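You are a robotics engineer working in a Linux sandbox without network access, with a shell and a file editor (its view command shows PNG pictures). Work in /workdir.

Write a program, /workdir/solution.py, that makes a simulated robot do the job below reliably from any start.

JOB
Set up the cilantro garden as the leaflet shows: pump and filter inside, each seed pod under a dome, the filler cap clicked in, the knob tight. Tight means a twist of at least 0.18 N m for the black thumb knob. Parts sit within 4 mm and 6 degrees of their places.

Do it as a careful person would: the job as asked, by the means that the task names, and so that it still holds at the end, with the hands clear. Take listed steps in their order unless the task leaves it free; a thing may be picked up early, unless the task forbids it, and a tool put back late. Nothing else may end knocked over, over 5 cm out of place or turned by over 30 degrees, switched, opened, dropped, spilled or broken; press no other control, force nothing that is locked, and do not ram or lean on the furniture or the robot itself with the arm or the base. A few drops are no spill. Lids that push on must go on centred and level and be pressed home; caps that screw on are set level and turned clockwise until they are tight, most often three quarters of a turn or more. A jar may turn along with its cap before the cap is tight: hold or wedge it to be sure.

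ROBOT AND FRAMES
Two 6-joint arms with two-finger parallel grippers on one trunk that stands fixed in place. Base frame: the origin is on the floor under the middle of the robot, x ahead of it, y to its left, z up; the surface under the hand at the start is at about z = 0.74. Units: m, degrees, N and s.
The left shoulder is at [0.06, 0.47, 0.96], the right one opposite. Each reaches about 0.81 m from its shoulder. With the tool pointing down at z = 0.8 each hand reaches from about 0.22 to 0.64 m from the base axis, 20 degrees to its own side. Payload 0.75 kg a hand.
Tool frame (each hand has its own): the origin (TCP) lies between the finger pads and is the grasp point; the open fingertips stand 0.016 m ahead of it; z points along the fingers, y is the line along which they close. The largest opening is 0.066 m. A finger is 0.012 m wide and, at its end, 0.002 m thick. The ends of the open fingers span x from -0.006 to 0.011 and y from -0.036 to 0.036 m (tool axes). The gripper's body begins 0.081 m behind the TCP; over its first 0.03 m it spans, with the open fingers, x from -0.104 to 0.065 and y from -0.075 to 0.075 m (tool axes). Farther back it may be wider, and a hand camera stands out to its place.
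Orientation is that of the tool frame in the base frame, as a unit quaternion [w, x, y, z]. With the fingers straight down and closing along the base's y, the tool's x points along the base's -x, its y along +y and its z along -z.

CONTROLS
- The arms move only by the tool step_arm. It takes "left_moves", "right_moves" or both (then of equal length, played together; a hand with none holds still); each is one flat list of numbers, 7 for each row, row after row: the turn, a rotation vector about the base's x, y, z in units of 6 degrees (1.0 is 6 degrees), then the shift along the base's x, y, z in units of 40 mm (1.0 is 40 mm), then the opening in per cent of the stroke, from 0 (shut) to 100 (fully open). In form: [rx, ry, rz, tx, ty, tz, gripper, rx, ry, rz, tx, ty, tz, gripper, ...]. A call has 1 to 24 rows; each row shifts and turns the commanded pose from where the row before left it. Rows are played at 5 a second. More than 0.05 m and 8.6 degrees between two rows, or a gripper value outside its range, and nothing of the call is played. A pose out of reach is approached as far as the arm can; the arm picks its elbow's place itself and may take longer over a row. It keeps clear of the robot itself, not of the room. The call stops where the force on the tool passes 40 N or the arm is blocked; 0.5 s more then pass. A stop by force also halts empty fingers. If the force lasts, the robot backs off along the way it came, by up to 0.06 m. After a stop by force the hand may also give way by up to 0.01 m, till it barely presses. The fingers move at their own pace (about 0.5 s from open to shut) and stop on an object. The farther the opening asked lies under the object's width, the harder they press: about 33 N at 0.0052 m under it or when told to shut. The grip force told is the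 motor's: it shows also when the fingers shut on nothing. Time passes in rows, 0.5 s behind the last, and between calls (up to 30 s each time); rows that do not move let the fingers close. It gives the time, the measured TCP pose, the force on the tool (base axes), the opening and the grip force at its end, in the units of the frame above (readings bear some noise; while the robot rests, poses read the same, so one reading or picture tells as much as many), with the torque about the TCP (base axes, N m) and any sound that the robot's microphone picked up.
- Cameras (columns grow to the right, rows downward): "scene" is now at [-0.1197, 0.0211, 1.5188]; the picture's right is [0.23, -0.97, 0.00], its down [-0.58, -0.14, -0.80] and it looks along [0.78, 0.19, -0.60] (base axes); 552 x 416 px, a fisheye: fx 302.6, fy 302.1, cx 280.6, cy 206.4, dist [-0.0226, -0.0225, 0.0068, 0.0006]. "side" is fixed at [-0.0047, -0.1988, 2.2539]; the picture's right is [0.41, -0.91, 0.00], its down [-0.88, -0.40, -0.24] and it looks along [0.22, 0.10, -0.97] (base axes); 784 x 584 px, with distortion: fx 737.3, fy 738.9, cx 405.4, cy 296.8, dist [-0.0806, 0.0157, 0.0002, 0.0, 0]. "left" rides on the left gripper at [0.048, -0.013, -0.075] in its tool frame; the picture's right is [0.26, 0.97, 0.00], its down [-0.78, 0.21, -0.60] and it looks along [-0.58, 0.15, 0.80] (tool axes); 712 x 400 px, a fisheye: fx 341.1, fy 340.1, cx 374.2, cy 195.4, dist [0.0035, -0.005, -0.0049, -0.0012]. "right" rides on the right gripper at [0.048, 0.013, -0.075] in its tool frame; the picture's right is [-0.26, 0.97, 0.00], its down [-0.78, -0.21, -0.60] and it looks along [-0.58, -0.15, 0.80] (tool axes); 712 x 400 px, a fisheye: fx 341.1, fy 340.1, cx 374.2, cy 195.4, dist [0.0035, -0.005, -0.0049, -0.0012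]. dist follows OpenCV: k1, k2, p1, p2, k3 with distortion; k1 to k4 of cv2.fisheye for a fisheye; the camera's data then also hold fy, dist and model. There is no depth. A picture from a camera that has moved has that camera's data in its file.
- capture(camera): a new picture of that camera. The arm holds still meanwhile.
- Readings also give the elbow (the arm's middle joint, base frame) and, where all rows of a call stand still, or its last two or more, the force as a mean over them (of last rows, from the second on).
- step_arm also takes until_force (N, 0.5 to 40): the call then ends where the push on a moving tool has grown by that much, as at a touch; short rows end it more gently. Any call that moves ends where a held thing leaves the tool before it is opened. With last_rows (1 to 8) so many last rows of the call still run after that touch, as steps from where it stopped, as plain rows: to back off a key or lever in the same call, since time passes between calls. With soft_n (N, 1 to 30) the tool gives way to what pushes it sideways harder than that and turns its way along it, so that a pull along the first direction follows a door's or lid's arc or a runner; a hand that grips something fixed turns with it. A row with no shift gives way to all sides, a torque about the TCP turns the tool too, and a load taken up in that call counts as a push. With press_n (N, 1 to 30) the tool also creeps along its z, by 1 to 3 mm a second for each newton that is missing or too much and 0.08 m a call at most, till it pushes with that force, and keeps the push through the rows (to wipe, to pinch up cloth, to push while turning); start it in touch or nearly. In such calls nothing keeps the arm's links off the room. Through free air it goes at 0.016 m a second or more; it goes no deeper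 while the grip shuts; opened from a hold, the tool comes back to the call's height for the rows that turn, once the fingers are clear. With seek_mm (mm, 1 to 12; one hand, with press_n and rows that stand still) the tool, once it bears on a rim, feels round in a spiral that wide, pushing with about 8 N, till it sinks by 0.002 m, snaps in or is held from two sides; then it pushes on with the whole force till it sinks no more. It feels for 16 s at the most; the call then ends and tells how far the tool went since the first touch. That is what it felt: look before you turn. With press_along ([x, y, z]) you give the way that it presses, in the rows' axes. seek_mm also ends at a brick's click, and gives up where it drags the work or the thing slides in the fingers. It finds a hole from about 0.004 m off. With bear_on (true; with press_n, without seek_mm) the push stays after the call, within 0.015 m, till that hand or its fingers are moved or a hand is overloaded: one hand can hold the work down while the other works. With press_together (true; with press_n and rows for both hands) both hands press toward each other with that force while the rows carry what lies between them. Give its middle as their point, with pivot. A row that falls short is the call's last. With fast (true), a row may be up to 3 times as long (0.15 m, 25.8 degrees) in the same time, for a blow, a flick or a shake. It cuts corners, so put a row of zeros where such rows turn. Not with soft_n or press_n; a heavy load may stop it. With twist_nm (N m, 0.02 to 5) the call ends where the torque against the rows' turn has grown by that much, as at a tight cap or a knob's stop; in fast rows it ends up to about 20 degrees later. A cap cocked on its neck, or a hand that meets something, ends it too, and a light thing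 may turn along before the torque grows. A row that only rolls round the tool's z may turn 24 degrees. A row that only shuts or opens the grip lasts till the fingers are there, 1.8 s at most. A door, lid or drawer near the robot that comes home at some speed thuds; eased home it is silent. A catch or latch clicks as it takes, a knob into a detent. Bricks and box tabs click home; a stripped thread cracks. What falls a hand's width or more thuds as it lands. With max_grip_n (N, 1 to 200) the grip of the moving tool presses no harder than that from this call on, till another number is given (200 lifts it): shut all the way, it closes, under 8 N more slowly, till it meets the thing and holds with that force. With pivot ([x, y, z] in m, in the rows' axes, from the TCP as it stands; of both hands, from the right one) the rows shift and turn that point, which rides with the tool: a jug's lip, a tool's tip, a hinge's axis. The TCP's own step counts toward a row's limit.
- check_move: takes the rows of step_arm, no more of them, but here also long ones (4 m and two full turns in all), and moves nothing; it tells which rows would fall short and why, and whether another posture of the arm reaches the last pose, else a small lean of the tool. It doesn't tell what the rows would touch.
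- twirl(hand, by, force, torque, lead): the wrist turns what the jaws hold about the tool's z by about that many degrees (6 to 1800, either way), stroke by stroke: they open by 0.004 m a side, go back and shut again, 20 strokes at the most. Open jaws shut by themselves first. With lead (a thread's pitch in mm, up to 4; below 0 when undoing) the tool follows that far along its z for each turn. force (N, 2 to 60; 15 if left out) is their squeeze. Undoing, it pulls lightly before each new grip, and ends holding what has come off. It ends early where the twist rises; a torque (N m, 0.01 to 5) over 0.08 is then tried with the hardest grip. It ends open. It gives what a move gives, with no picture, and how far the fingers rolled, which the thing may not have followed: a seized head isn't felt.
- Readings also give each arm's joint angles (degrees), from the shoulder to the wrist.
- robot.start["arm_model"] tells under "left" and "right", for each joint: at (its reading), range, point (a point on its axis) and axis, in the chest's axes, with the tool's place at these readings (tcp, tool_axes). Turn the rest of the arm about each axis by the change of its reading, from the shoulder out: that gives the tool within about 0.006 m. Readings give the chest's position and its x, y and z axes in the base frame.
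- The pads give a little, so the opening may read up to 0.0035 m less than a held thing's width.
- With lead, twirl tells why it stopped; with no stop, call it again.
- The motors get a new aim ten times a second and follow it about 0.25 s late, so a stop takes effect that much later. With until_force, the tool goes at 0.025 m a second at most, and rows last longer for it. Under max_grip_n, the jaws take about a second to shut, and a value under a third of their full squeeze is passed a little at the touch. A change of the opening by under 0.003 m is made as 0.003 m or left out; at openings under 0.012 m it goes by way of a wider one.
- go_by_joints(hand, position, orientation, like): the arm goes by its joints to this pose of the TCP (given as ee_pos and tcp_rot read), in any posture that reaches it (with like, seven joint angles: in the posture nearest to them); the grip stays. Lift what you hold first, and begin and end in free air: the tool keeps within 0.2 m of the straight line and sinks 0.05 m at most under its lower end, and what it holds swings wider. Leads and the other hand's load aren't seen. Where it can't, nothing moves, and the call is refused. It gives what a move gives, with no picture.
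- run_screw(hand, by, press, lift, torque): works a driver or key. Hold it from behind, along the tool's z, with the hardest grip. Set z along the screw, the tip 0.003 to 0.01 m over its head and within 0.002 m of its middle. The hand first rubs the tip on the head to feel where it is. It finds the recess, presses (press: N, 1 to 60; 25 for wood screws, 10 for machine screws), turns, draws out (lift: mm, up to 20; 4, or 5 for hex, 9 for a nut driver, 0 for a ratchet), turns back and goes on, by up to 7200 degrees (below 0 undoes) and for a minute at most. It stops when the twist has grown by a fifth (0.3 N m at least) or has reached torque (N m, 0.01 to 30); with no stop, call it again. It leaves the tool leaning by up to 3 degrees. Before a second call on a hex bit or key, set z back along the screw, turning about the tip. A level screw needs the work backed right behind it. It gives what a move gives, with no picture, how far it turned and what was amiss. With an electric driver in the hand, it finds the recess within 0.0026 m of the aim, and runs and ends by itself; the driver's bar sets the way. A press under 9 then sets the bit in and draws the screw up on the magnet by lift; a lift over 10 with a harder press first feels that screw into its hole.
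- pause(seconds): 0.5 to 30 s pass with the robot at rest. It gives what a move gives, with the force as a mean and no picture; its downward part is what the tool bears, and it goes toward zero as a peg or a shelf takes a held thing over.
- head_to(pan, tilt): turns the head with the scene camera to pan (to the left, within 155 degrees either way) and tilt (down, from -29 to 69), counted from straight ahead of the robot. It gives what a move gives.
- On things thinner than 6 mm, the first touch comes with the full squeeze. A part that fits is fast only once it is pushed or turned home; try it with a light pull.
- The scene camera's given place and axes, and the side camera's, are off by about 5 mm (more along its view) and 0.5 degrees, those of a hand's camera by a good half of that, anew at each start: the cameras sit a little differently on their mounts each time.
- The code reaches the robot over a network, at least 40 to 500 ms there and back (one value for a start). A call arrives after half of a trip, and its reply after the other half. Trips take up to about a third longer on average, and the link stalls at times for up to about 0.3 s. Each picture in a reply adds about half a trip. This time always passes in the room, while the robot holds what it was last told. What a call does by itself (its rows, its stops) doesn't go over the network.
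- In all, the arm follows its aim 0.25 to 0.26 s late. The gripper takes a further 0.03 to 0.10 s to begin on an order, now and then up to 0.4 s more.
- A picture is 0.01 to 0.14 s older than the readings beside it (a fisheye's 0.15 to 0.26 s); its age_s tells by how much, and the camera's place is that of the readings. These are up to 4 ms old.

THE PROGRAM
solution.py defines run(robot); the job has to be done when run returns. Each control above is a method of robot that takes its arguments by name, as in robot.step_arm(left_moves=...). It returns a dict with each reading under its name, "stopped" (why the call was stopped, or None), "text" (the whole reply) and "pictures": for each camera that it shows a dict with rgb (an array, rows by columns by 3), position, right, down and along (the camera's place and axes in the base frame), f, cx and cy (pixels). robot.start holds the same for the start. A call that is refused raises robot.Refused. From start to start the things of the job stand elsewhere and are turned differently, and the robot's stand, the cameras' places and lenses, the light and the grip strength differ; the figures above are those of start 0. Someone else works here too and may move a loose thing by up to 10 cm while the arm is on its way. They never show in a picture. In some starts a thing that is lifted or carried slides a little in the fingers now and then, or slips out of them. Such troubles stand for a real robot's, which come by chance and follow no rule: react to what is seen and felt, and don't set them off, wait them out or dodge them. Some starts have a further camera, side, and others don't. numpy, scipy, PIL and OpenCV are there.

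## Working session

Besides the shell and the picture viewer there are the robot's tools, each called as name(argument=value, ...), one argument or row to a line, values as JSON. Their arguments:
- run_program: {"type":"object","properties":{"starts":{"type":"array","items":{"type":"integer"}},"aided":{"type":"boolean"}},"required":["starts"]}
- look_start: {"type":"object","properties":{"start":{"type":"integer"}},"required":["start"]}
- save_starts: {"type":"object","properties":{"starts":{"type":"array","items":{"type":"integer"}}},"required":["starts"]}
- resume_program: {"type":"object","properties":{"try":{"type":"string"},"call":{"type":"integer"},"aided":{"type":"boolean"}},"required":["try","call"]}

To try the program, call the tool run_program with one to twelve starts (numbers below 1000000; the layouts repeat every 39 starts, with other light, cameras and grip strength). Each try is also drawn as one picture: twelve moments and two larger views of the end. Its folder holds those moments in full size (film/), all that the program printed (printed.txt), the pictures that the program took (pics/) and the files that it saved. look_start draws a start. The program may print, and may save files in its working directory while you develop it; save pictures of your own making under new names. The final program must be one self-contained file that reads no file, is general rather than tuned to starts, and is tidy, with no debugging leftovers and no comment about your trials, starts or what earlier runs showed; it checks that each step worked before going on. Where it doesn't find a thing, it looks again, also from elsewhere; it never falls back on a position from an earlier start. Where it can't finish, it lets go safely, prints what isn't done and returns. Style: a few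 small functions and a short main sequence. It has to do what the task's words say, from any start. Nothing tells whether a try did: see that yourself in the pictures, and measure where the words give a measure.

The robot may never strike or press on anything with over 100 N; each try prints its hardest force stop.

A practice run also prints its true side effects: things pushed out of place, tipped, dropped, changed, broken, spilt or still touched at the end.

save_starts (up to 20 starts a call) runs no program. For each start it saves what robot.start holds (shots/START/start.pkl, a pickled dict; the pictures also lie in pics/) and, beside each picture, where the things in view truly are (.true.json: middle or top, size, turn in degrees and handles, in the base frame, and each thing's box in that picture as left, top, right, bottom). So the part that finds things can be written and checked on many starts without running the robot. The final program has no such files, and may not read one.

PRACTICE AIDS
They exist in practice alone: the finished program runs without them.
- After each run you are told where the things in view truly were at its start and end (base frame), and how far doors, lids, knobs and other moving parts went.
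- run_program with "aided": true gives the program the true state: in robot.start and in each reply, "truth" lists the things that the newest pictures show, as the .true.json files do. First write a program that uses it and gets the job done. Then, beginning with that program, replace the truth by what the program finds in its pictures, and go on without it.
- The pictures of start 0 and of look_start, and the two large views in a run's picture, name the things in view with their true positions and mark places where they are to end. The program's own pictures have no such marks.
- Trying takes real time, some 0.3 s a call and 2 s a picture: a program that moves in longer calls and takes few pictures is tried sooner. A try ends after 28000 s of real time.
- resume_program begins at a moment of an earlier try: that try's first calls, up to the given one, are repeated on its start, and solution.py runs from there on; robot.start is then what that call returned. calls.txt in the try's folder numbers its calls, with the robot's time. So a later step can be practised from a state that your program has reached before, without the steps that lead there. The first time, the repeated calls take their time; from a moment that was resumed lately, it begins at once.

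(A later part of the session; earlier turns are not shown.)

```bash
cd /workdir/dev; cat src/7* src/8*; cat build.py harness.py ed.py sh.py
```

```text
# ---------------------------------------------------------------- bringing the tank within reach

BENCH = 0.315 + 0.03j
SHELF = pose((0.115, 0.0, 0.833))
PINCHES = [(complex(x, y), 0) for x in (-0.1, -0.055, 0.055, 0.1) for y in (-0.0571, 0.0571)] + [
    (-0.0571j, 0), (-0.1463, 90), (0.1463, 90)]


def track_garden(world):
    """Finds the tank with all that is on it again, from the head. Gives that view."""
    for arm in world.arms:
        if not arm.parked:
            park(world, arm)
    view, garden = world.picture(), world.garden()
    top = garden[0] if len(garden) < 4 else world.of(DECK)[0]
    hidden, fits = hidden_by([world.plate]), []
    for x, y, yaw in grid((0, -0.07, 0.07), (0, -0.07, 0.07), (0, -14, 14, -28, 28)):
        T = pose(top.pose[:3, 3] + [x, y, 0], (0, 0, yaw)) @ pose(-top.pose[:3, 3]) @ top.pose
        fits.append(view.fit(top.shape, T, [0.04, 0.04, 0.001, 0.1, 0.1, 8], [0.04, 0.04, 0, 0, 0, 8], hidden))
    T, share, _ = max(fits, key=lambda fit: fit[1])
    DBG("locate", view, top, T, share)
    if share < 0.3:
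        raise Trouble("the tank is lost")
    world.move_garden(flatten(T, top.pose) @ inv(top.pose))
    return view


def slide(place, turn, pinch, shift):
    """The tank's place and turn (complex numbers) after a point of it is pulled along a straight line."""
    lever = pinch * turn
    before = np.angle(lever * np.conj(shift))
    after = 2 * np.arctan(np.tan(before / 2) * np.exp(-np.abs(shift * lever) / (np.abs(lever) ** 2 + 0.09 ** 2)))
    swing = np.exp(1j * (after - before))
    return place + lever + shift - lever * swing, turn * swing


def tank_pose(place, turn):
    return pose((place.real, place.imag, TABLE), (0, 0, np.angle(turn, deg=True)))


def off_bench(place, turn):
    socket = np.abs(place + 0.044j * turn - complex(*shoulder("left")[:2]))
    return np.abs(place - BENCH) + 0.12 * np.abs(turn.real) + 2 * np.maximum(0, socket - 0.54)


def reachable(*points):
    spans = [np.abs(np.array(np.broadcast_arrays(*points)) - complex(*shoulder(side)[:2])) for side in SIGN]
    return np.any([span.max(0) < 0.585 for span in spans], 0) & (points[-1].real > 0.25)


def pulls(world, tank):
    """Plans of two pulls that bring the tank to the bench, the best first.

    Gives for each the first pinch, the tank's poses in the first pull and in both, and the things in the way."""
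    start = complex(*tank.pose[:2, 3]), complex(*tank.pose[:2, 0])
    spots, span = np.array([p for p, _ in PINCHES]), np.arange(-0.3, 0.301, 0.015)
    k, shift = (x.ravel() for x in np.meshgrid(np.arange(len(spots)), (span[:, None] + 1j * span).ravel()))
    held = start[0] + spots[k] * start[1]
    k, shift = (x[reachable(held, held + shift) & (np.abs(shift) > 0.01)] for x in (k, shift))
    place, turn = (x[:, None] for x in slide(*start, spots[k], shift))
    held, goal = place + spots * turn, BENCH + spots * 1j * np.sign(turn.imag)
    second = np.where(reachable(held, goal) & (off_bench(place, turn) > 0.012), goal - held, 0)
    cost = (8 * np.maximum(0.01, off_bench(*slide(place, turn, spots, second))) + off_bench(place, turn) / 2
            + np.abs(shift)[:, None] + np.abs(second) + 0.1 * (second != 0))
    i, j = np.unravel_index(np.argsort(cost, None)[:4000], cost.shape)
    shares = np.linspace(0, 1, 9)
    places, turns = np.concatenate([slide(*start, spots[k[i], None], shift[i, None] * shares),
                                    slide(place[i], turn[i], spots[j, None], second[i, j, None] * shares)], 2)
    others = [thing for thing in world.things if thing not in world.garden() and thing.pose[2, 3] < 0.8]
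    gaps = []
    for thing in others:
        rim = apply(thing.pose, thing.shape.points[::len(thing.shape.points) // 16]) @ [1, 1j, 0]
        local = (rim - places[..., None]) / turns[..., None]
        gaps.append(np.maximum(np.abs(local.real) - 0.152, np.abs(local.imag) - 0.06).min(2))
    gaps = np.array(gaps)
    blocked = gaps[..., 1:].min(2) < np.clip(gaps[..., 0] - 0.002, 0.012, 0.025)
    corners = places[..., None] + turns[..., None] * (grid((-0.152, 0, 0.152), (-0.06, 0.06)) @ [1, 1j])
    room = world.room[tuple(np.moveaxis(cells(np.stack([corners.real, corners.imag, 0 * corners.real], -1)), -1, 0))].min(2)
    fine = (room.min(1) > min(0.02, room[0, 0] - 0.004)) & (corners.real.min((1, 2)) > 0.215)
    cost = cost[i, j] + np.array([0.1 + 2 * thing.shape.radius for thing in others]) @ blocked + 5 * ~fine
    for n in np.argsort(cost)[:300]:
        poses = [tank_pose(*state) for state in zip(places[n], turns[n])]
        yield PINCHES[k[i[n]]], poses[:9], poses, [thing for thing, hit in zip(others, blocked[:, n]) if hit]


def best_pinch(world, tank, pinch, poses, blockers):
    """The arm and the tool's pose in the tank's frame for a pull, or None."""
    grips = pose((pinch[0].real, pinch[0].imag, 0.043)) @ spin(2, pinch[1] + np.array([0, 180]))
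    tools = (grips[:, None] @ spin(1, 180 + np.array([-20, -10, 0, 10, 20])) @ inv(PAD)).reshape(-1, 4, 4)
    path = np.array(poses)[::2, None] @ tools
    costs = np.array([effort(world, arm, path, 0.024, tank, *blockers).sum(0)
                      + NO_WAY * (np.abs(np.diff(arm.joints(path), axis=0)).max((0, 2)) > 90) for arm in world.arms])
    side, k = np.unravel_index(costs.argmin(), costs.shape)
    return (world.arms[side], tools[k]) if costs.min() < NO_WAY else None


def pull(world, tank, arm, tool, poses):
    arm.opening = 100
    travel(world, arm, backed(tank.pose @ tool, 0.07))
    seen = locate(world, look(world, arm), tank)
    if seen is None:
        return
    arm.opening = 100 * 0.026 / OPEN
    arm.line(backed(seen @ tool, 0.045))
    arm.settle(backed(seen @ tool, 0.045), 0.003, 1)
    arm.line(seen @ tool, pace=0.012)
    arm.settle(seen @ tool, 0.002, 2)
    arm.spread(0, max_grip_n=200)
    arm.line(*(T @ tool for T in poses[1:]), pace=0.012)
    lag = (poses[-1] @ tool - arm.hand())[:3, 3] * [1, 1, 0]
    DBG("pull", arm, poses[-1] @ tool)
    arm.shift(lag, 3)
    arm.shift(-0.8 * lag, 2)
    world.move_garden(poses[-1] @ inv(tank.pose))
    arm.spread(0.026)
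    arm.line(backed(arm.hand(), 0.06), pace=0.015)


def bring_tank(world):
    """Pulls the tank to where both hands reach all of it. The deck waits on the robot's base meanwhile."""
    for _ in range(24):
        tank, deck = world.of(TANK)[0], world.of(DECK)[0]
        if off_bench(complex(*tank.pose[:2, 3]), complex(*tank.pose[:2, 0])) < 0.025:
            return
        if deck.pose[2, 3] < 0.8:
            spot = SHELF @ spin(2, 90 * np.sign(deck.pose[1, 0]))
            plan = best_grasp(world, deck, raised(spot, 0.008))
            DBG("plan", deck, plan)
            pick(world, deck, *plan[1:])
            set_down(world, plan[1], spot)
        for pinch, poses, swept, blockers in pulls(world, tank):
            how = best_pinch(world, tank, pinch, poses, blockers)
            if how and all(best_grasp(world, thing, thing.pose)[0] < NO_WAY for thing in blockers):
                break
        else:
            raise Trouble("there is no way to pull the tank near")
        DBG("pulls", pinch, swept, blockers, how)
        if blockers:
            side = -1 if blockers[0].kind in (BASKET, POD, DOME) else 1
            taken = [apply(T, TANK.shape.points * [1.12, 1.3, 1]) for T in swept]
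            put_aside(world, blockers[0], (0.4, 0.35 * side, 0), taken)
        else:
            pull(world, tank, *how, poses)
            track_garden(world)
    raise Trouble("the tank does not come near")


# ---------------------------------------------------------------- the job

OUTLOOKS = [(0.27, 0.38, 0.97, 0, -20), (0.42, 0.38, 0.97, 0, -5), (0.42, 0.2, 0.97, 0, 0), (0.27, 0.2, 0.97, 10, -20),
            (0.33, 0.05, 0.95, 55, 0), (0.4, 0.1, 0.93, -10, 25), (0.4, 0.1, 0.96, -55, 0)]


def survey(world):
    for arm in world.arms:
        arm.play(arm.curved(arm.hand(), down((0.25, 0.42 * SIGN[arm.side], 1.1))))
    world.robot.head_to(pan=0, tilt=55)
    views = [world.picture()]
    for arm in world.arms:
        sign = SIGN[arm.side]
        for x, y, z, yaw, pitch in OUTLOOKS:
            T = down((x, sign * y, z), sign * (np.degrees(np.arctan2(y - 0.47, x - 0.06)) + yaw), pitch)
            arm.play(arm.curved(arm.hand(), T))
            views.append(world.picture(arm))
        arm.play(arm.curved(arm.hand(), down((0.25, 0.42 * sign, 1.1))))
    world.survey(views)


def look_around(world, arm, place):
    """Views of the hand from above, around a place."""
    views, way = [], (place - shoulder(arm.side))[:2]
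    yaw = np.degrees(np.arctan2(way[1], way[0]))
    for turn, reach in ((0, 0.07), (-50, 0), (50, 0)):
        x, y = shoulder(arm.side)[:2] + unit(way) * np.clip(norm(way) + reach, 0.25, 0.52)
        T = down((x, y, 0.95), yaw + turn, np.clip(200 * (norm(way) + reach - 0.52), 0, 30))
        T = raised(T, 0.07 * (world.clearance(apply(T, hand_points(OPEN))) < 0.03))
        if strain(arm, T) < NO_WAY:
            arm.opening = 100
            travel(world, arm, T)
            views.append(world.picture(arm))
    return views


def recover(world, thing):
    """Frees the hands and maps anew what may have moved."""
    views = [track_garden(world)]
    for arm in world.arms:
        if arm.load:
            spots = [SHELF @ spin(2, yaw) for yaw in (90, -90)] if arm.load.kind is DECK else itertools.islice(
                free_spots(world, arm.load, arm.load.middle()), 300)
            for spot in spots:
                tools = raised(spot, 0.008) @ arm.load.kind.turns @ inv(arm.held)
                if effort(world, arm, tools, arm.width + RELEASE).min() < NO_WAY:
                    set_down(world, arm, spot)
                    break
            else:
                raise Trouble(f"there is no place to put the {arm.load.kind.name} down")
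    if thing and thing not in world.garden():
        if thing in world.things:
            world.take(thing)
        arm = min(world.arms, key=lambda a: norm(thing.middle() - shoulder(a.side)))
        views += look_around(world, arm, thing.middle())
    world.find(views)
    for view in views:
        world.sight(view)
    world.adjust()
    DBG("map", world)


def attempt(world, step, *arguments):
    trouble = None
    for _ in range(4):
        try:
            if trouble:
                recover(world, trouble.thing)
            return step(world, *arguments)
        except Trouble as newest:
            trouble = newest
            print("Trouble:", trouble)
    raise trouble


def finish(world):
    for kind in STEPS:
        for home in kind.homes:
            if not any(thing.home is home for thing in world.things):
                DBG("step", world, kind.name)
                attempt(world, put_in, kind, home)
    for arm in world.arms:
        park(world, arm)


def put_in(world, kind, home):
    if world.of(DECK) and world.of(DECK)[0].home is None:
        bring_tank(world)
    install(world, kind, home)


def main(robot):
    world = World(robot)
    survey(world)
    DBG("step", world, "surveyed")
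    finish(world)
"""build.py [ck=runs/NNN/ckXXXX.bin] [stop=name] [extra=file] | final"""
import glob,sys,base64,re
o=dict(a.split('=') if '=' in a else (a,1) for a in sys.argv[1:])
src=''.join(open(f).read() for f in sorted(glob.glob('/workdir/dev/src/[1-8]_*.py')))
if 'final' in o:
    src=''.join(l for l in src.splitlines(True) if not l.strip().startswith('DBG(')).replace('def main(robot)','def run(robot)').rstrip()+'\n'
else:
    h=open('/workdir/dev/harness.py').read()
    if 'ck' in o:
        f=glob.glob(o['ck'])[0];h=h.replace('CHECKPOINT = None','CHECKPOINT = (%d, %r)'%(int(re.findall(r'ck(\d+)',f)[-1]),base64.b64encode(open(f,'rb').read()).decode()))
    if 'stop' in o: h=h.replace('STOP_AT = None','STOP_AT = %r'%o['stop'])
    src+=h+(open(o['extra']).read() if 'extra' in o else '')
compile(src,'s','exec');open('/workdir/solution.py','w').write(src);print(len(src.splitlines()),'lines',len(src))


# ---- development harness
import base64, contextlib, io, pickle, traceback, time, zlib
np.set_printoptions(precision=4, suppress=True, linewidth=170)
CHECKPOINT = None
STOP_AT = None
ALLK = {k.name: k for ks in KINDS + [(PLATE,)] for k in ks}
KEYS = set()
class Done(BaseException): pass
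class Spy:
    def __init__(s, robot): s.r, s.start, s.n, s.Refused, s.clock, s.truth = robot, robot.start, 0, robot.Refused, 0, None
    def __getattr__(s, name):
        def call(**k):
            t0 = time.time()
            try: out = getattr(s.r, name)(**k)
            except s.Refused as e:
                print('  REFUSED', name, e); raise
            finally: s.n += 1
            s.clock = out.get('clock', s.clock); s.last = out
            if out.get('truth'): s.truth = out['truth']
            brief = {a: (len(b) // 7 if a.endswith('_moves') else b) for a, b in k.items()}
            CALLS.write('%d %.1f real %.1f %s %s\n    %s\n' % (s.n, s.clock, time.time() - t0, name, brief, ' | '.join(l for l in out['text'].split('\n') if not l.startswith(('chest', 'head', 'left_elbow', 'right_elbow')))[:1500]))
            if out.get('stopped') or 'heard' in out['text'] or 'out of reach' in out['text']: print('   call', s.n, name, [l[:150] for l in out['text'].split('\n') if l.startswith(('heard', 'stopped')) or 'out of reach' in l], {k: out[k] for k in out if 'heard' in k})
            return out
        return call
def named():
    d = {'robot': SPY}
    for n, k in ALLK.items():
        d['k' + n], d['s' + n] = k, k.shape
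        for i, h in enumerate(k.homes): d['h%d' % i + n] = h
    for n, c in globals().items():
        if isinstance(c, type) and c.__module__ == __name__: d['c' + n] = c
    return d
def dumps(world):
    ids = {id(v): n for n, v in named().items()}; f = io.BytesIO(); p = pickle.Pickler(f); p.persistent_id = lambda o: ids.get(id(o))
    keep = [a.reply for a in world.arms]
    for a in world.arms: a.reply = {k: v for k, v in a.reply.items() if k != 'pictures'}
    p.dump(world)
    for a, r in zip(world.arms, keep): a.reply = r
    return zlib.compress(f.getvalue())
def loads(b):
    u = pickle.Unpickler(io.BytesIO(zlib.decompress(b))); u.persistent_load = named().get; return u.load()
def mm(T): return '(%.1f %.1f %.1f | %.1f %.1f %.1f)' % (*(untwist(T) * ([1e3] * 3 + [1] * 3)),)
def diff(A, B): return '[%.1f %.1f %.1f | %.1f %.1f %.1f]' % (*(A - B)[:3, 3] * 1e3, *untwist(A @ inv(B))[3:])
def at(T): return '<%.0f %.0f %.0f y%.0f l%.0f>' % (*T[:3, 3] * 1e3, heading(T), lean(T))
SHOTS = []
def keep(view, tag, items):
    lens = {k: v for k, v in view.lens.items() if k != 'rgb'}
    if not hasattr(view, 'file'):
        view.file = 'v%04d.jpg' % SPY.n; cv2.imwrite(view.file, view.rgb[..., ::-1], [1, 97, cv2.IMWRITE_JPEG_SAMPLING_FACTOR, cv2.IMWRITE_JPEG_SAMPLING_FACTOR_444])
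    rig = view.shot.rig
    SHOTS.append(dict(n=SPY.n, file=view.file, lens=lens, pose=view.pose.copy(), tag=tag, items=[(t.kind.name, T.copy()) for t, T in items],
        free=np.packbits(view.free), things=[(t.kind.name, t.pose.copy()) for t in WORLD.things], truth=SPY.truth,
        arm=dict(side=rig.side, q=rig.q, gap=rig.gap, mount=rig.mount, errors=rig.errors, held=rig.held, load=rig.load and rig.load.kind.name) if hasattr(rig, 'side') else None))
def DBG(what, *a):
    global WORLD
    t0 = time.process_time()
    def say(*x): print('%4d %5.0f %-7s' % (SPY.n, SPY.clock, what), *x)
    if what == 'world': WORLD = a[0]
    elif what == 'step':
        say('=====', a[1], 'cpu %.0f' % time.process_time()); open('ck%04d.bin' % SPY.n, 'wb').write(dumps(a[0]))
        if a[1] == 'surveyed':
            print('    ', ' '.join(t.kind.name + at(t.pose) for t in a[0].things))
            for arm in a[0].arms: print('    ', (arm.errors * ([1] * 6 + [1e3] * 3 + [1] * 3 + [1e3] * 3)).round(1))
        if a[1] == STOP_AT: raise Done()
    elif what == 'found':
        if SPY.n > 50: say(a[0].kind.name, at(a[0].pose), '%.2f' % a[1])
    elif what == 'route':
        if a[1] or a[2] < 0.008 or a[0] > 0.2 or a[3]: say('rise %.2f bow %.2f clear %.3f beyond %.0f' % a)
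    elif what == 'map': say(len(a[0].things), 'things')
    elif what == 'view': keep(a[0], 'view', [])
    elif what == 'locate': say(a[1].kind.name, 'share %.2f' % a[3], diff(a[2], a[1].pose)); keep(a[0], 'loc %s %.2f' % (a[1].kind.name, a[3]), [(a[1], a[2])])
    elif what == 'hold': say(a[1].kind.name, 'share %.2f' % a[3], diff(a[2], a[4])); keep(a[0], 'hold %s %.2f' % (a[1].kind.name, a[3]), [(a[1], a[2])])
    elif what == 'grip': say(a[1].kind.name, a[0].side, 'gap %.1f' % (a[0].gap * 1e3), 'grip', a[0].reply[a[0].side + '_grip_force'], diff(a[0].hand(), a[2]))
    elif what in ('over', 'in'): say(a[0].load.kind.name, 'to home', mm(inv(a[1]) @ a[0].hand() @ a[0].held), 'to aim', mm(inv(a[2] @ a[0].held) @ a[0].hand() @ a[0].held), 'gap %.1f' % (a[0].gap * 1e3), 'F', a[0].force, a[0].reply['stopped'] or '')
    elif what == 'plan': say(a[0].kind.name, at(a[0].pose), 'cost %.1f' % a[1][0], a[1][1] and (a[1][1].side, at(a[0].pose @ a[1][2]), a[1][3]))
    elif what == 'pull': say(diff(a[0].hand(), a[1]), 'gap %.1f' % (a[0].gap * 1e3), 'F', a[0].force, a[0].reply['stopped'] or '')
    elif what == 'pulls': say(a[0], at(a[1][0]), at(a[1][8]), at(a[1][-1]), [t.kind.name for t in a[2]], a[3][0].side)
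    else: say(*(at(x) if isinstance(x, np.ndarray) and x.shape == (4, 4) else x for x in a))
def run(robot):
    global SPY, CALLS, WORLD
    f = open('log.txt', 'w', buffering=1); CALLS = open('spy.txt', 'w', buffering=1); t0 = time.time(); SPY = Spy(robot)
    with contextlib.redirect_stdout(f):
        try:
            if CHECKPOINT:
                SPY.n, WORLD = CHECKPOINT[0], loads(base64.b64decode(CHECKPOINT[1])); finish(WORLD)
            else: main(SPY)
            DBG('view', WORLD.picture())
        except Done: pass
        except Exception: print(traceback.format_exc())
        print('END call %d clock %.0f real time %.0f cpu %.0f' % (SPY.n, SPY.clock, time.time() - t0, time.process_time()))
    f.close(); CALLS.close(); pickle.dump(SHOTS, open('shots.pkl', 'wb'))
import glob
def P(n): return glob.glob(f'/workdir/dev/src/{n}_*.py')[0] if isinstance(n,int) else n
def sub(p,a,b,n=1):
    p=P(p);s=open(p).read();assert a in s,(p,a);open(p,'w').write(s.replace(a,b,n))
def between(p,a,b,new):
    p=P(p);s=open(p).read();i=s.index(a);j=s.index(b,i) if b else len(s);open(p,'w').write(s[:i]+new+s[j:])
"""sh.py run n1 n2 ... [s=scale] [c=WxH] [k=cols] : overlays"""
from lib import *
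def shots(run):
    d=glob.glob(f'/workdir/runs/{run}*')[0];S=pickle.load(open(d+'/shots.pkl','rb'))
    for s in S: s['dir']=d
    return S
def view_of(s):
    v=View(dict(s['lens'],rgb=cv2.imread(s['dir']+'/'+s['file'])[...,::-1].copy()));v.pose=s['pose'];v.free=np.unpackbits(s['free'])[:v.free.size].reshape(v.free.shape);return v
if __name__=='__main__':
    o=dict(a.split('=') for a in sys.argv[1:] if '=' in a);a=[x for x in sys.argv[1:] if '=' not in x];ims=[];cache={}
    run=a[0]
    for n in a[1:]:
        if ':' in n: run,n=n.split(':')
        if run not in cache: cache[run]=shots(run)
        S=[s for s in cache[run] if s['n']==int(n)];v=view_of(S[-1]);sc=float(o.get('s',1.5))
        if len(S)>1: v.free=np.max([view_of(s).free for s in S],0)
        items=[(BY[k].shape,T) for s in S for k,T in s['items']]
        if 'all' in o: items+=[(BY[k].shape,T) for k,T in S[-1]['things']]
        im=draw(v,[] if 'raw' in o else items,sc)
        if 'c' in o:
            c=tuple(map(int,o['c'].split('x')));ctr=v.project(apply(items[0][1],items[0][0].middle))*sc if items else np.array([356,200])*sc
            im=cv2.getRectSubPix(im,c,tuple(float(round(x)) for x in ctr))
        ims.append(label(im,run+' '+n+' '+' '.join(s['tag'] for s in S[1:])))
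    show(ims,int(o.get('k',2)))
```

```bash
cd /workdir/runs/028_start9; ls; ls film; cat log.txt | tail -120 | cut -c1-170; cat printed.txt | head -60 | cut -c1-250
```

```text
calls.txt
ck0554.bin
ck0579.bin
ck0606.bin
film
film.png
log.txt
pics
printed.txt
shots.pkl
solution.py
spy.txt
v0558.jpg
v0568.jpg
v0579.jpg
v0583.jpg
v0586.jpg
v0594.jpg
v0595.jpg
v0606.jpg
v0610.jpg
v0613.jpg
v0624.jpg
v0625.jpg
v0637.jpg
v0647.jpg
v0660.jpg
v0673.jpg
v0686.jpg
v0694.jpg
v0695.jpg
v0700.jpg
v0712.jpg
v0713.jpg
v0721.jpg
v0722.jpg
v0730.jpg
v0731.jpg
v0739.jpg
v0740.jpg
v0744.jpg
v0745.jpg
00_952s.png
01_1008s.png
02_1032s.png
03_1078s.png
04_1135s.png
05_1196s.png
06_1215s.png
07_1222s.png
08_1230s.png
09_1237s.png
10_1241s.png
11_1241s.png
 554     0 step    ===== post cpu 0
 554     0 plan    post <371 431 747 y-0 l90> cost 7.5 ('left', '<371 338 760 y-90 l150>', 0.026)
 558   964 locate  post share 1.00 [-0.1 -1.3 -0.3 | -0.1 -0.0 -0.1]
 563   970 grip    post left gap 25.0 grip 32.7 [-0.3 0.3 -0.2 | -0.1 0.3 0.1]
 568   985 hold    post share 0.90 [0.7 0.2 -4.3 | 0.0 -0.1 0.1]
 568   985 locate  tank share 0.93 [-0.0 -0.3 0.1 | -0.0 -0.0 0.3]
 570   988 over    post to home (2.1 1.6 43.3 | 10.0 -7.3 0.0) to aim (0.0 -0.5 -0.5 | 0.0 -0.3 0.1) gap 25.0 F [ 1.8 -3.5 -1.5] 
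 571   992 in      post to home (0.3 -0.1 31.7 | -0.2 0.1 -0.6) to aim (0.3 -0.1 -0.3 | -0.2 0.1 -0.6) gap 25.0 F [ 1.1 -0.7  0.1] 
 573   996 in      post to home (0.7 0.8 -3.7 | 0.0 -0.1 -0.6) to aim (0.7 0.8 -3.7 | 0.0 -0.1 -0.6) gap 25.0 F [ 2.71 -3.32  3.17] 
 579  1002 locate  post share 0.85 [0.3 -0.2 -0.0 | 0.0 0.4 -1.1]
 579  1002 locate  tank share 0.99 [-0.4 -0.4 0.7 | -0.1 -0.1 -0.1]
 579  1002 seat    post (-0.1 0.7 -0.8 | -0.5 0.2 -1.0) 1.7
 579  1002 step    ===== lamp cpu 4
 579  1002 plan    lamp <480 372 740 y-95 l0> cost 1.8 ('left', '<478 372 760 y175 l180>', 0.044)
 583  1011 locate  post share 0.65 [-0.2 0.2 -1.2 | -0.4 0.1 -1.8]
 586  1018 locate  lamp share 0.88 [-2.0 -0.1 0.7 | 0.3 0.1 0.1]
 590  1023 grip    lamp left gap 43.5 grip 33.0 [1.2 -0.7 -0.9 | 0.1 -0.0 -0.6]
 591  1024 route   rise 0.22 bow 0.00 clear 0.029 beyond 0
 594  1031 hold    lamp share 0.97 [0.5 0.3 -0.0 | 0.1 1.1 -0.2]
 595  1031 locate  tank share 0.78 [1.3 0.5 0.4 | 0.0 -0.0 -0.1]
 595  1031 locate  post share 0.00 [-0.2 0.2 -1.2 | -0.4 0.1 -1.8]
 595  1031 recall  [0.0 0.0 0.0 | 0.0 -0.0 0.0]
 598  1035 over    lamp to home (2.4 1.5 18.5 | -5.0 7.0 0.1) to aim (0.8 -0.1 -0.4 | -0.0 -0.0 0.1) gap 43.5 F [-3.6  5.4 -2.9] 
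 599  1038 in      lamp to home (-0.9 -2.0 6.1 | -0.1 0.0 -0.1) to aim (-0.9 -2.0 -2.2 | -0.1 0.0 -0.1) gap 43.5 F [ 4.3 -5.4 -0.6] 
 600  1040 in      lamp to home (-2.0 -2.9 0.9 | 0.1 -0.1 -0.0) to aim (-2.0 -2.9 0.9 | 0.1 -0.1 -0.0) gap 43.5 F [ 3.04 -3.84  4.33] 
 606  1047 locate  lamp share 0.81 [-2.6 2.9 -0.3 | -0.8 -2.4 0.2]
 606  1047 locate  post share 0.60 [-3.4 2.5 -0.1 | -0.1 -0.1 -0.0]
 606  1047 seat    lamp (-0.2 1.0 -0.2 | 2.3 -0.8 0.2) 1.8
 606  1047 step    ===== knob cpu 7
 606  1047 plan    knob <303 345 740 y-1 l0> cost 1.4 ('left', '<303 345 761 y104 l180>', 0.03)
 610  1055 locate  lamp share 0.69 [-3.1 2.7 -0.0 | -0.9 -3.6 0.3]
 613  1062 locate  knob share 0.80 [0.7 0.2 -0.3 | -0.0 -0.0 0.0]
 619  1068 grip    knob left gap 28.8 grip 33.1 [0.1 -0.9 0.3 | -0.1 0.4 -0.2]
 620  1070 route   rise 0.22 bow 0.00 clear 0.029 beyond 0
 624  1077 hold    knob share 0.79 [0.1 -0.5 -0.4 | -0.4 0.0 0.0]
 625  1077 locate  tank share 0.61 [1.2 0.2 0.4 | -0.0 0.1 0.4]
 625  1077 locate  lamp share 0.70 [-2.4 2.6 0.2 | -0.9 -3.6 -0.2]
 625  1077 recall  [0.8 -0.1 0.2 | -0.0 0.0 -0.5]
 629  1081 over    knob to home (0.6 0.3 17.7 | 0.3 0.1 0.0) to aim (-0.6 0.0 -1.3 | 0.3 0.1 0.0) gap 28.8 F [-2.5  4.2 -1.5] 
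 630  1083 in      knob to home (1.1 -0.1 4.5 | -0.6 -0.6 -0.2) to aim (1.1 -0.1 4.5 | -0.6 -0.6 -0.2) gap 29.0 F [ 3.41 -5.    4.62] 
 631  1084 start   [0. 0. 0.] gap 29.0 [ 1. -2. -2.] tz -0.03 [-0.1 88.1 47.9] tot 0 
 632  1090 turn    [-0.9 -0.5  1. ] gap 28.8 [-2.  0. -5.] tz -0.05 [ -0.4  88.1 146.2] tot 98 
 635  1096 back    [ 1.2 -1.2 13.9] gap 49.8 [-2.  2. -1.] tz 0.04 [  -0.1   89.6 -144.6] tot 98 
 637  1097 locate  knob share 0.84 [0.2 -0.4 -1.4 | 1.1 0.0 0.1]
 638  1098 aimed   [ 1.5 -1.7 -1.6] gap 49.8 [ 3. -3. -0.] tz 0.04 [  -0.1   86.7 -145.4] tot 98 
 639  1099 regrip  [ 0.7 -1.9 -2.3] gap 27.0 [ 2. -4.  3.] tz -0.01 [  -0.1   86.5 -145.4] tot 98 
 640  1104 turn    [ 0.  -1.7 -2.3] gap 27.0 [ 5. -5.  4.] tz -0.09 [ -0.2  86.  -48.2] tot 196 
 641  1108 turn    [-1.1 -1.7 -2.8] gap 27.0 [1. 0. 0.] tz -0.13 [-0.3 86.1 50. ] tot 294 
 642  1111 turn    [-1.  -1.1 -2.8] gap 27.0 [ 2. -0. -1.] tz -0.07 [ -0.2  86.2 147.9] tot 392 
 645  1117 back    [-0.5 -2.   7.6] gap 50.0 [ 1. -2.  1.] tz 0.06 [  -0.1   88.1 -143.9] tot 392 
 647  1118 locate  knob share 0.84 [1.5 -0.0 -0.6 | 2.3 0.4 0.1]
 651  1122 aimed   [ 0.5 -1.4 -3.4] gap 50.0 [-3.  4. -0.] tz 0.04 [   0.    86.2 -144. ] tot 392 
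 652  1123 regrip  [ 0.1 -1.4 -3.7] gap 29.0 [-3.  4. -0.] tz 0.03 [  -0.    86.5 -144. ] tot 392 
 653  1128 turn    [ 0.5 -2.6 -4. ] gap 29.0 [ 1. -0.  1.] tz -0.08 [ -0.2  86.  -46.9] tot 489 
 654  1132 turn    [-0.2 -3.3 -4.3] gap 29.0 [ 0. -1.  2.] tz -0.08 [-0.4 85.8 51. ] tot 587 
 655  1135 turn    [-0.4 -3.8 -4.5] gap 28.8 [ 1. -1.  1.] tz -0.08 [ -0.4  86.1 149.2] tot 685 
 658  1141 back    [-0.9 -4.  11.3] gap 49.8 [ 2. -4.  1.] tz 0.02 [  -0.3   87.8 -144. ] tot 685 
 660  1142 locate  knob share 0.85 [0.2 0.9 0.3 | 3.1 -0.0 0.1]
 664  1146 aimed   [-1.3 -3.6 -3.3] gap 49.8 [-3.  3.  0.] tz -0.02 [  -0.3   84.5 -144.3] tot 685 
 665  1148 regrip  [-0.2 -2.8 -4.4] gap 27.2 [-2.  3. -0.] tz -0.05 [  -0.6   84.8 -144.1] tot 685 
 666  1152 turn    [ 1.2 -2.5 -5.1] gap 27.2 [ 1. -1.  3.] tz -0.04 [ -0.6  85.1 -46.2] tot 783 
 667  1156 turn    [-0.3 -3.5 -5.5] gap 27.0 [-2.  2.  0.] tz -0.09 [-0.8 85.2 51.4] tot 880 
 668  1160 turn    [ 0.2 -4.1 -6. ] gap 27.0 [-0. -1.  1.] tz -0.05 [ -0.7  85.2 149.8] tot 979 
 671  1166 back    [ 0.8 -3.3  8. ] gap 50.0 [ 1. -2. -1.] tz 0.04 [  -0.6   86.6 -143.9] tot 979 
 673  1167 locate  knob share 0.84 [-0.4 1.1 0.6 | 3.0 -1.0 0.1]
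 677  1171 aimed   [ 0.3 -2.8 -4.4] gap 50.0 [-1.  0.  1.] tz 0.04 [  -0.5   84.5 -144.6] tot 979 
 678  1172 regrip  [-0.5 -3.1 -4.9] gap 29.0 [ 1. -0.  3.] tz 0.06 [  -0.2   84.5 -144.8] tot 979 
 679  1177 turn    [ 0.  -2.4 -5.7] gap 28.8 [ 2. -0.  4.] tz -0.06 [ -0.2  84.7 -47.5] tot 1076 
 680  1180 turn    [-0.  -2.7 -6.7] gap 28.8 [ 2. -1.  4.] tz -0.08 [-0.5 84.7 50.7] tot 1174 
 681  1184 turn    [-0.3 -4.1 -6.9] gap 28.5 [ 1. -2.  2.] tz -0.11 [ -0.4  84.4 148.6] tot 1272 
 684  1189 back    [-0.8 -4.6  7.3] gap 50.5 [ 2. -1. -1.] tz 0.04 [  -0.4   86.3 -143.9] tot 1272 
 686  1190 locate  knob share 0.77 [-0.2 0.6 1.5 | 3.4 -0.5 0.2]
 690  1195 aimed   [ 1.3 -3.  -4.9] gap 50.5 [ 1. -1. -1.] tz 0.05 [  -0.4   84.2 -144.1] tot 1272 
 691  1196 regrip  [-0.3 -4.9 -3.7] gap 28.0 [ 2. -2. -0.] tz 0.06 [  -0.3   84.2 -144.2] tot 1272 
   call 692 step_arm ['stopped in row 4 (left hand): the torque grew by the amount asked; the commanded pose is now the measured one'] {}
 692  1198 turn    [-1.2 -5.  -3.8] gap 28.0 [ 2. -2. -0.] tz 0.05 [  -0.6   84.3 -128.1] tot 1288 stopped in row 4 (left hand): the torque grew by t
      [([0.327, 0.035, 0.78], -88.0), ([0.369, 0.035, 0.87], 92.0)]
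 698  1202 back    [-2.8 -3.4 -0.2] gap 50.0 [-0.  0. -0.] tz 0.03 [  -0.8   85.6 -144.5] tot 1288 
 700  1203 locate  knob share 0.78 [0.3 3.4 -0.1 | 0.8 0.4 0.1]
 703  1206 aimed   [ 1.1 -1.5 -4.6] gap 50.0 [ 2. -3.  1.] tz 0.04 [  -1.    84.5 -144.2] tot 1288 
 704  1207 regrip  [ 0.4 -1.7 -6.2] gap 29.0 [ 2. -3.  2.] tz 0.01 [  -1.    84.1 -144.2] tot 1288 
 705  1208 fine    [-0.2 -0.8 -6. ] gap 29.0 [ 2. -0. -1.] tz -0.07 [  -0.9   84.4 -141.8] tot 1291 
 706  1209 fine    [-0.5 -1.  -6.1] gap 29.0 [ 4. -4.  3.] tz -0.07 [  -1.    84.3 -139.1] tot 1293 
 707  1210 fine    [-0.8 -0.6 -6.1] gap 29.0 [ 1. -2.  1.] tz -0.06 [  -0.8   84.3 -135.9] tot 1297 
 708  1211 fine    [-0.7 -0.4 -6. ] gap 29.0 [ 2. -2.  0.] tz -0.08 [  -0.9   84.3 -133.1] tot 1300 
 709  1212 fine    [-0.8  0.  -6. ] gap 29.0 [-1.  2.  0.] tz -0.06 [  -0.7   84.5 -130.3] tot 1302 
 710  1213 fine    [-0.8  0.  -6. ] gap 29.0 [ 0. -1.  0.] tz -0.07 [  -0.6   84.5 -127.3] tot 1305 
      [([0.327, 0.035, 0.78], -88.0), ([0.369, 0.037, 0.87], 92.0)]
 714  1216 fine    [-0.9  0.  -6.1] gap 29.0 [0. 1. 1.] tz -0.04 [  -0.6   84.5 -124.3] tot 1308 
 715  1217 fine    [-0.7  0.3 -6.3] gap 29.0 [ 2. -0. -0.] tz -0.05 [  -0.4   84.5 -121.2] tot 1311 
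 716  1218 fine    [-0.8  0.5 -6.3] gap 29.0 [1. 1. 0.] tz -0.09 [  -0.5   84.5 -118.3] tot 1314 
 717  1219 fine    [-0.8  0.4 -6.3] gap 29.0 [0. 1. 0.] tz -0.10 [  -0.4   84.5 -115.3] tot 1317 
 718  1220 fine    [-0.8  0.4 -6.3] gap 29.0 [ 0.  0. -1.] tz -0.10 [  -0.3   84.5 -112.1] tot 1320 
 719  1221 fine    [-0.7  0.4 -6.3] gap 29.0 [ 3. -3.  3.] tz -0.05 [  -0.3   84.4 -109.2] tot 1323 
      [([0.327, 0.035, 0.78], -88.0), ([0.369, 0.038, 0.87], 92.0)]
 723  1223 fine    [-0.6  0.5 -6.4] gap 29.0 [ 2. -1.  1.] tz -0.07 [  -0.2   84.4 -106.3] tot 1326 
 724  1224 fine    [-0.5  0.9 -6.2] gap 29.0 [-2.  2. -1.] tz -0.09 [   0.2   84.6 -103.4] tot 1329 
 725  1225 fine    [-0.6  0.6 -6.2] gap 29.0 [-0.  0.  1.] tz -0.06 [   0.2   84.6 -100.3] tot 1332 
 726  1226 fine    [-0.7  0.5 -6.3] gap 29.0 [-0.  0.  0.] tz -0.06 [  0.2  84.5 -97.5] tot 1335 
 727  1227 fine    [-0.6  0.5 -6.3] gap 29.0 [-0.  0.  1.] tz -0.07 [  0.3  84.5 -94.6] tot 1338 
 728  1228 fine    [-0.7  0.3 -6.3] gap 29.0 [ 1. -1. -0.] tz -0.09 [  0.2  84.3 -91.6] tot 1341 
      [([0.327, 0.035, 0.78], -88.0), ([0.369, 0.037, 0.87], 92.0)]
 732  1231 fine    [-0.6  0.1 -6.5] gap 29.0 [ 3. -3.  2.] tz -0.02 [  0.5  84.3 -88.8] tot 1344 
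 733  1232 fine    [-0.5 -0.2 -6.3] gap 29.0 [ 2. -3.  3.] tz -0.05 [  0.5  84.3 -85.8] tot 1347 
 734  1233 fine    [-0.4 -0.4 -6.3] gap 29.0 [ 2. -2.  1.] tz -0.05 [  0.7  84.2 -82.7] tot 1350 
 735  1234 fine    [-0.4 -0.6 -6.3] gap 29.0 [ 2. -1.  2.] tz -0.05 [  0.7  84.1 -79.8] tot 1353 
 736  1235 fine    [-0.6 -0.9 -6.1] gap 29.0 [ 2. -1.  1.] tz -0.05 [  0.8  84.1 -76.8] tot 1356 
 737  1236 fine    [-0.7 -1.1 -6.1] gap 29.0 [ 1. -1. -1.] tz -0.10 [  0.8  83.8 -73.7] tot 1359 
      [([0.327, 0.035, 0.78], -88.0), ([0.369, 0.037, 0.87], 92.0)]
 741  1238 open    [-1.3 -0.2 -6.2] gap 50.0 [-1.  1. -1.] tz -0.06 [  0.8  84.2 -73.6] tot 1359 
      [([0.327, 0.035, 0.78], -88.0), ([0.369, 0.037, 0.87], 92.0)]
END call 745 clock 1240 real time 623 cpu 14
```

```bash
cd /workdir/runs/028_start9; . ~/.env; python - <<'E'
import cv2,numpy as np
ims=[]
for n in (625,637,647,660,673,686,700,744):
    im=cv2.imread('v%04d.jpg'%n)
    if n==625: im=cv2.imread('v0624.jpg')
    c=im[60:330,220:520]
    c=cv2.resize(c,None,fx=1.5,fy=1.5,interpolation=cv2.INTER_CUBIC)
    cv2.putText(c,str(n),(5,20),0,.7,(0,0,255),2);ims.append(c)
cv2.imwrite('/workdir/tmp/m.png',np.vstack([np.hstack(ims[:4]),np.hstack(ims[4:])]))
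E
cat printed.txt | head; sed -n '/^69[0-4] /,+1p' spy.txt | cut -c1-900
```

```text
690 1194.7 real 0.9 step_arm {'left_moves': 1}
    clock: 1194.7 | left_ee_pos: [0.3674, 0.039, 0.9692] | left_tcp_rot: [-0.009, -0.705, 0.708, -0.035] | left_force: [0.9, -0.8, -0.9] | left_torque: [0.06, 0.04, -0.05] | left_finger_gap: 0.0505 | left_grip_force: 0.1 | left_joint angles: [54.4, 33.6, 0.0, 58.1, 0.4, 84.3, 144.1] | right_ee_pos: [0.2431, -0.4166, 1.1148] | right_tcp_rot: [-0.031, 0.015, 0.999, -0.004] | right_force: [0.4, -0.4, 0.5] | right_torque: [-0.02, 0.0, -0.01] | right_finger_gap: 0.066 | right_grip_force: 0.0 | right_joint angles: [15.7, -28.4, 0.0, 106.5, 0.6, 105.5, 17.5] | left joints allow a turn about the tool's z of: [320.0, -30.0]
691 1196.2 real 5.3 step_arm {'left_moves': 1}
    clock: 1196.2 | left_ee_pos: [0.3658, 0.0371, 0.9704] | left_tcp_rot: [-0.009, -0.704, 0.709, -0.037] | left_force: [2.4, -3.4, 0.6] | left_mean force: [1.73, -2.42, -0.16] | left_torque: [0.13, 0.2, -0.06] | left_finger_gap: 0.028 | left_grip_force: 32.8 | left_joint angles: [54.6, 33.4, 0.0, 58.1, 0.3, 84.1, 144.2] | right_ee_pos: [0.2431, -0.4166, 1.1148] | right_tcp_rot: [-0.031, 0.015, 0.999, -0.004] | right_force: [0.5, 0.2, -0.3] | right_mean force: [0.01, -0.04, 0.15] | right_torque: [-0.01, -0.01, -0.02] | right_finger_gap: 0.066 | right_grip_force: 0.1 | right_joint angles: [15.7, -28.4, 0.0, 106.5, 0.6, 105.5, 17.5] | left joints allow a turn about the tool's z of: [320.0, -30.0]
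692 1197.8 real 7.6 step_arm {'left_moves': 15, 'twist_nm': 0.08}
    clock: 1197.8 | left_ee_pos: [0.365, 0.0369, 0.9704] | left_tcp_rot: [-0.006, -0.598, 0.8, -0.037] | left_force: [2.5, -1.5, -0.1] | left_torque: [0.16, 0.34, -0.06] | left_finger_gap: 0.028 | left_grip_force: 32.7 | left_joint angles: [54.6, 33.4, 0.0, 58.1, 0.6, 84.2, 128.1] | right_ee_pos: [0.2431, -0.4166, 1.1148] | right_tcp_rot: [-0.031, 0.015, 0.999, -0.004] | right_force: [0.5, 0.0, 1.1] | right_torque: [-0.01, 0.0, -0.02] | right_finger_gap: 0.066 | right_grip_force: 0.0 | right_joint angles: [15.7, -28.4, 0.0, 106.5, 0.6, 105.5, 17.5] | left joints allow a turn about the tool's z of: [300.0, -40.0] | stopped in row 4 (left hand): the torque grew by the amount asked; the commanded pose is now the measured one
693 1198.9 real 4.1 pause {'seconds': 0.5}
    clock: 1198.9 | left_ee_pos: [0.3651, 0.037, 0.9703] | left_tcp_rot: [-0.006, -0.599, 0.8, -0.037] | left_force: [2.4, -0.7, 0.2] | left_mean force: [1.87, -1.47, 0.58] | left_torque: [0.12, 0.4, -0.02] | left_finger_gap: 0.028 | left_grip_force: 32.9 | left_joint angles: [54.6, 33.4, 0.0, 58.1, 0.6, 84.1, 128.2] | right_ee_pos: [0.2431, -0.4166, 1.1148] | right_tcp_rot: [-0.031, 0.015, 0.999, -0.004] | right_force: [0.3, -0.2, 0.7] | right_mean force: [0.26, 0.12, 0.41] | right_torque: [-0.01, 0.01, 0.02] | right_finger_gap: 0.066 | right_grip_force: 0.0 | right_joint angles: [15.7, -28.4, 0.0, 106.5, 0.6, 105.5, 17.5]
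694 1198.9 real 2.0 capture {'camera': 'left'}
    taken
```

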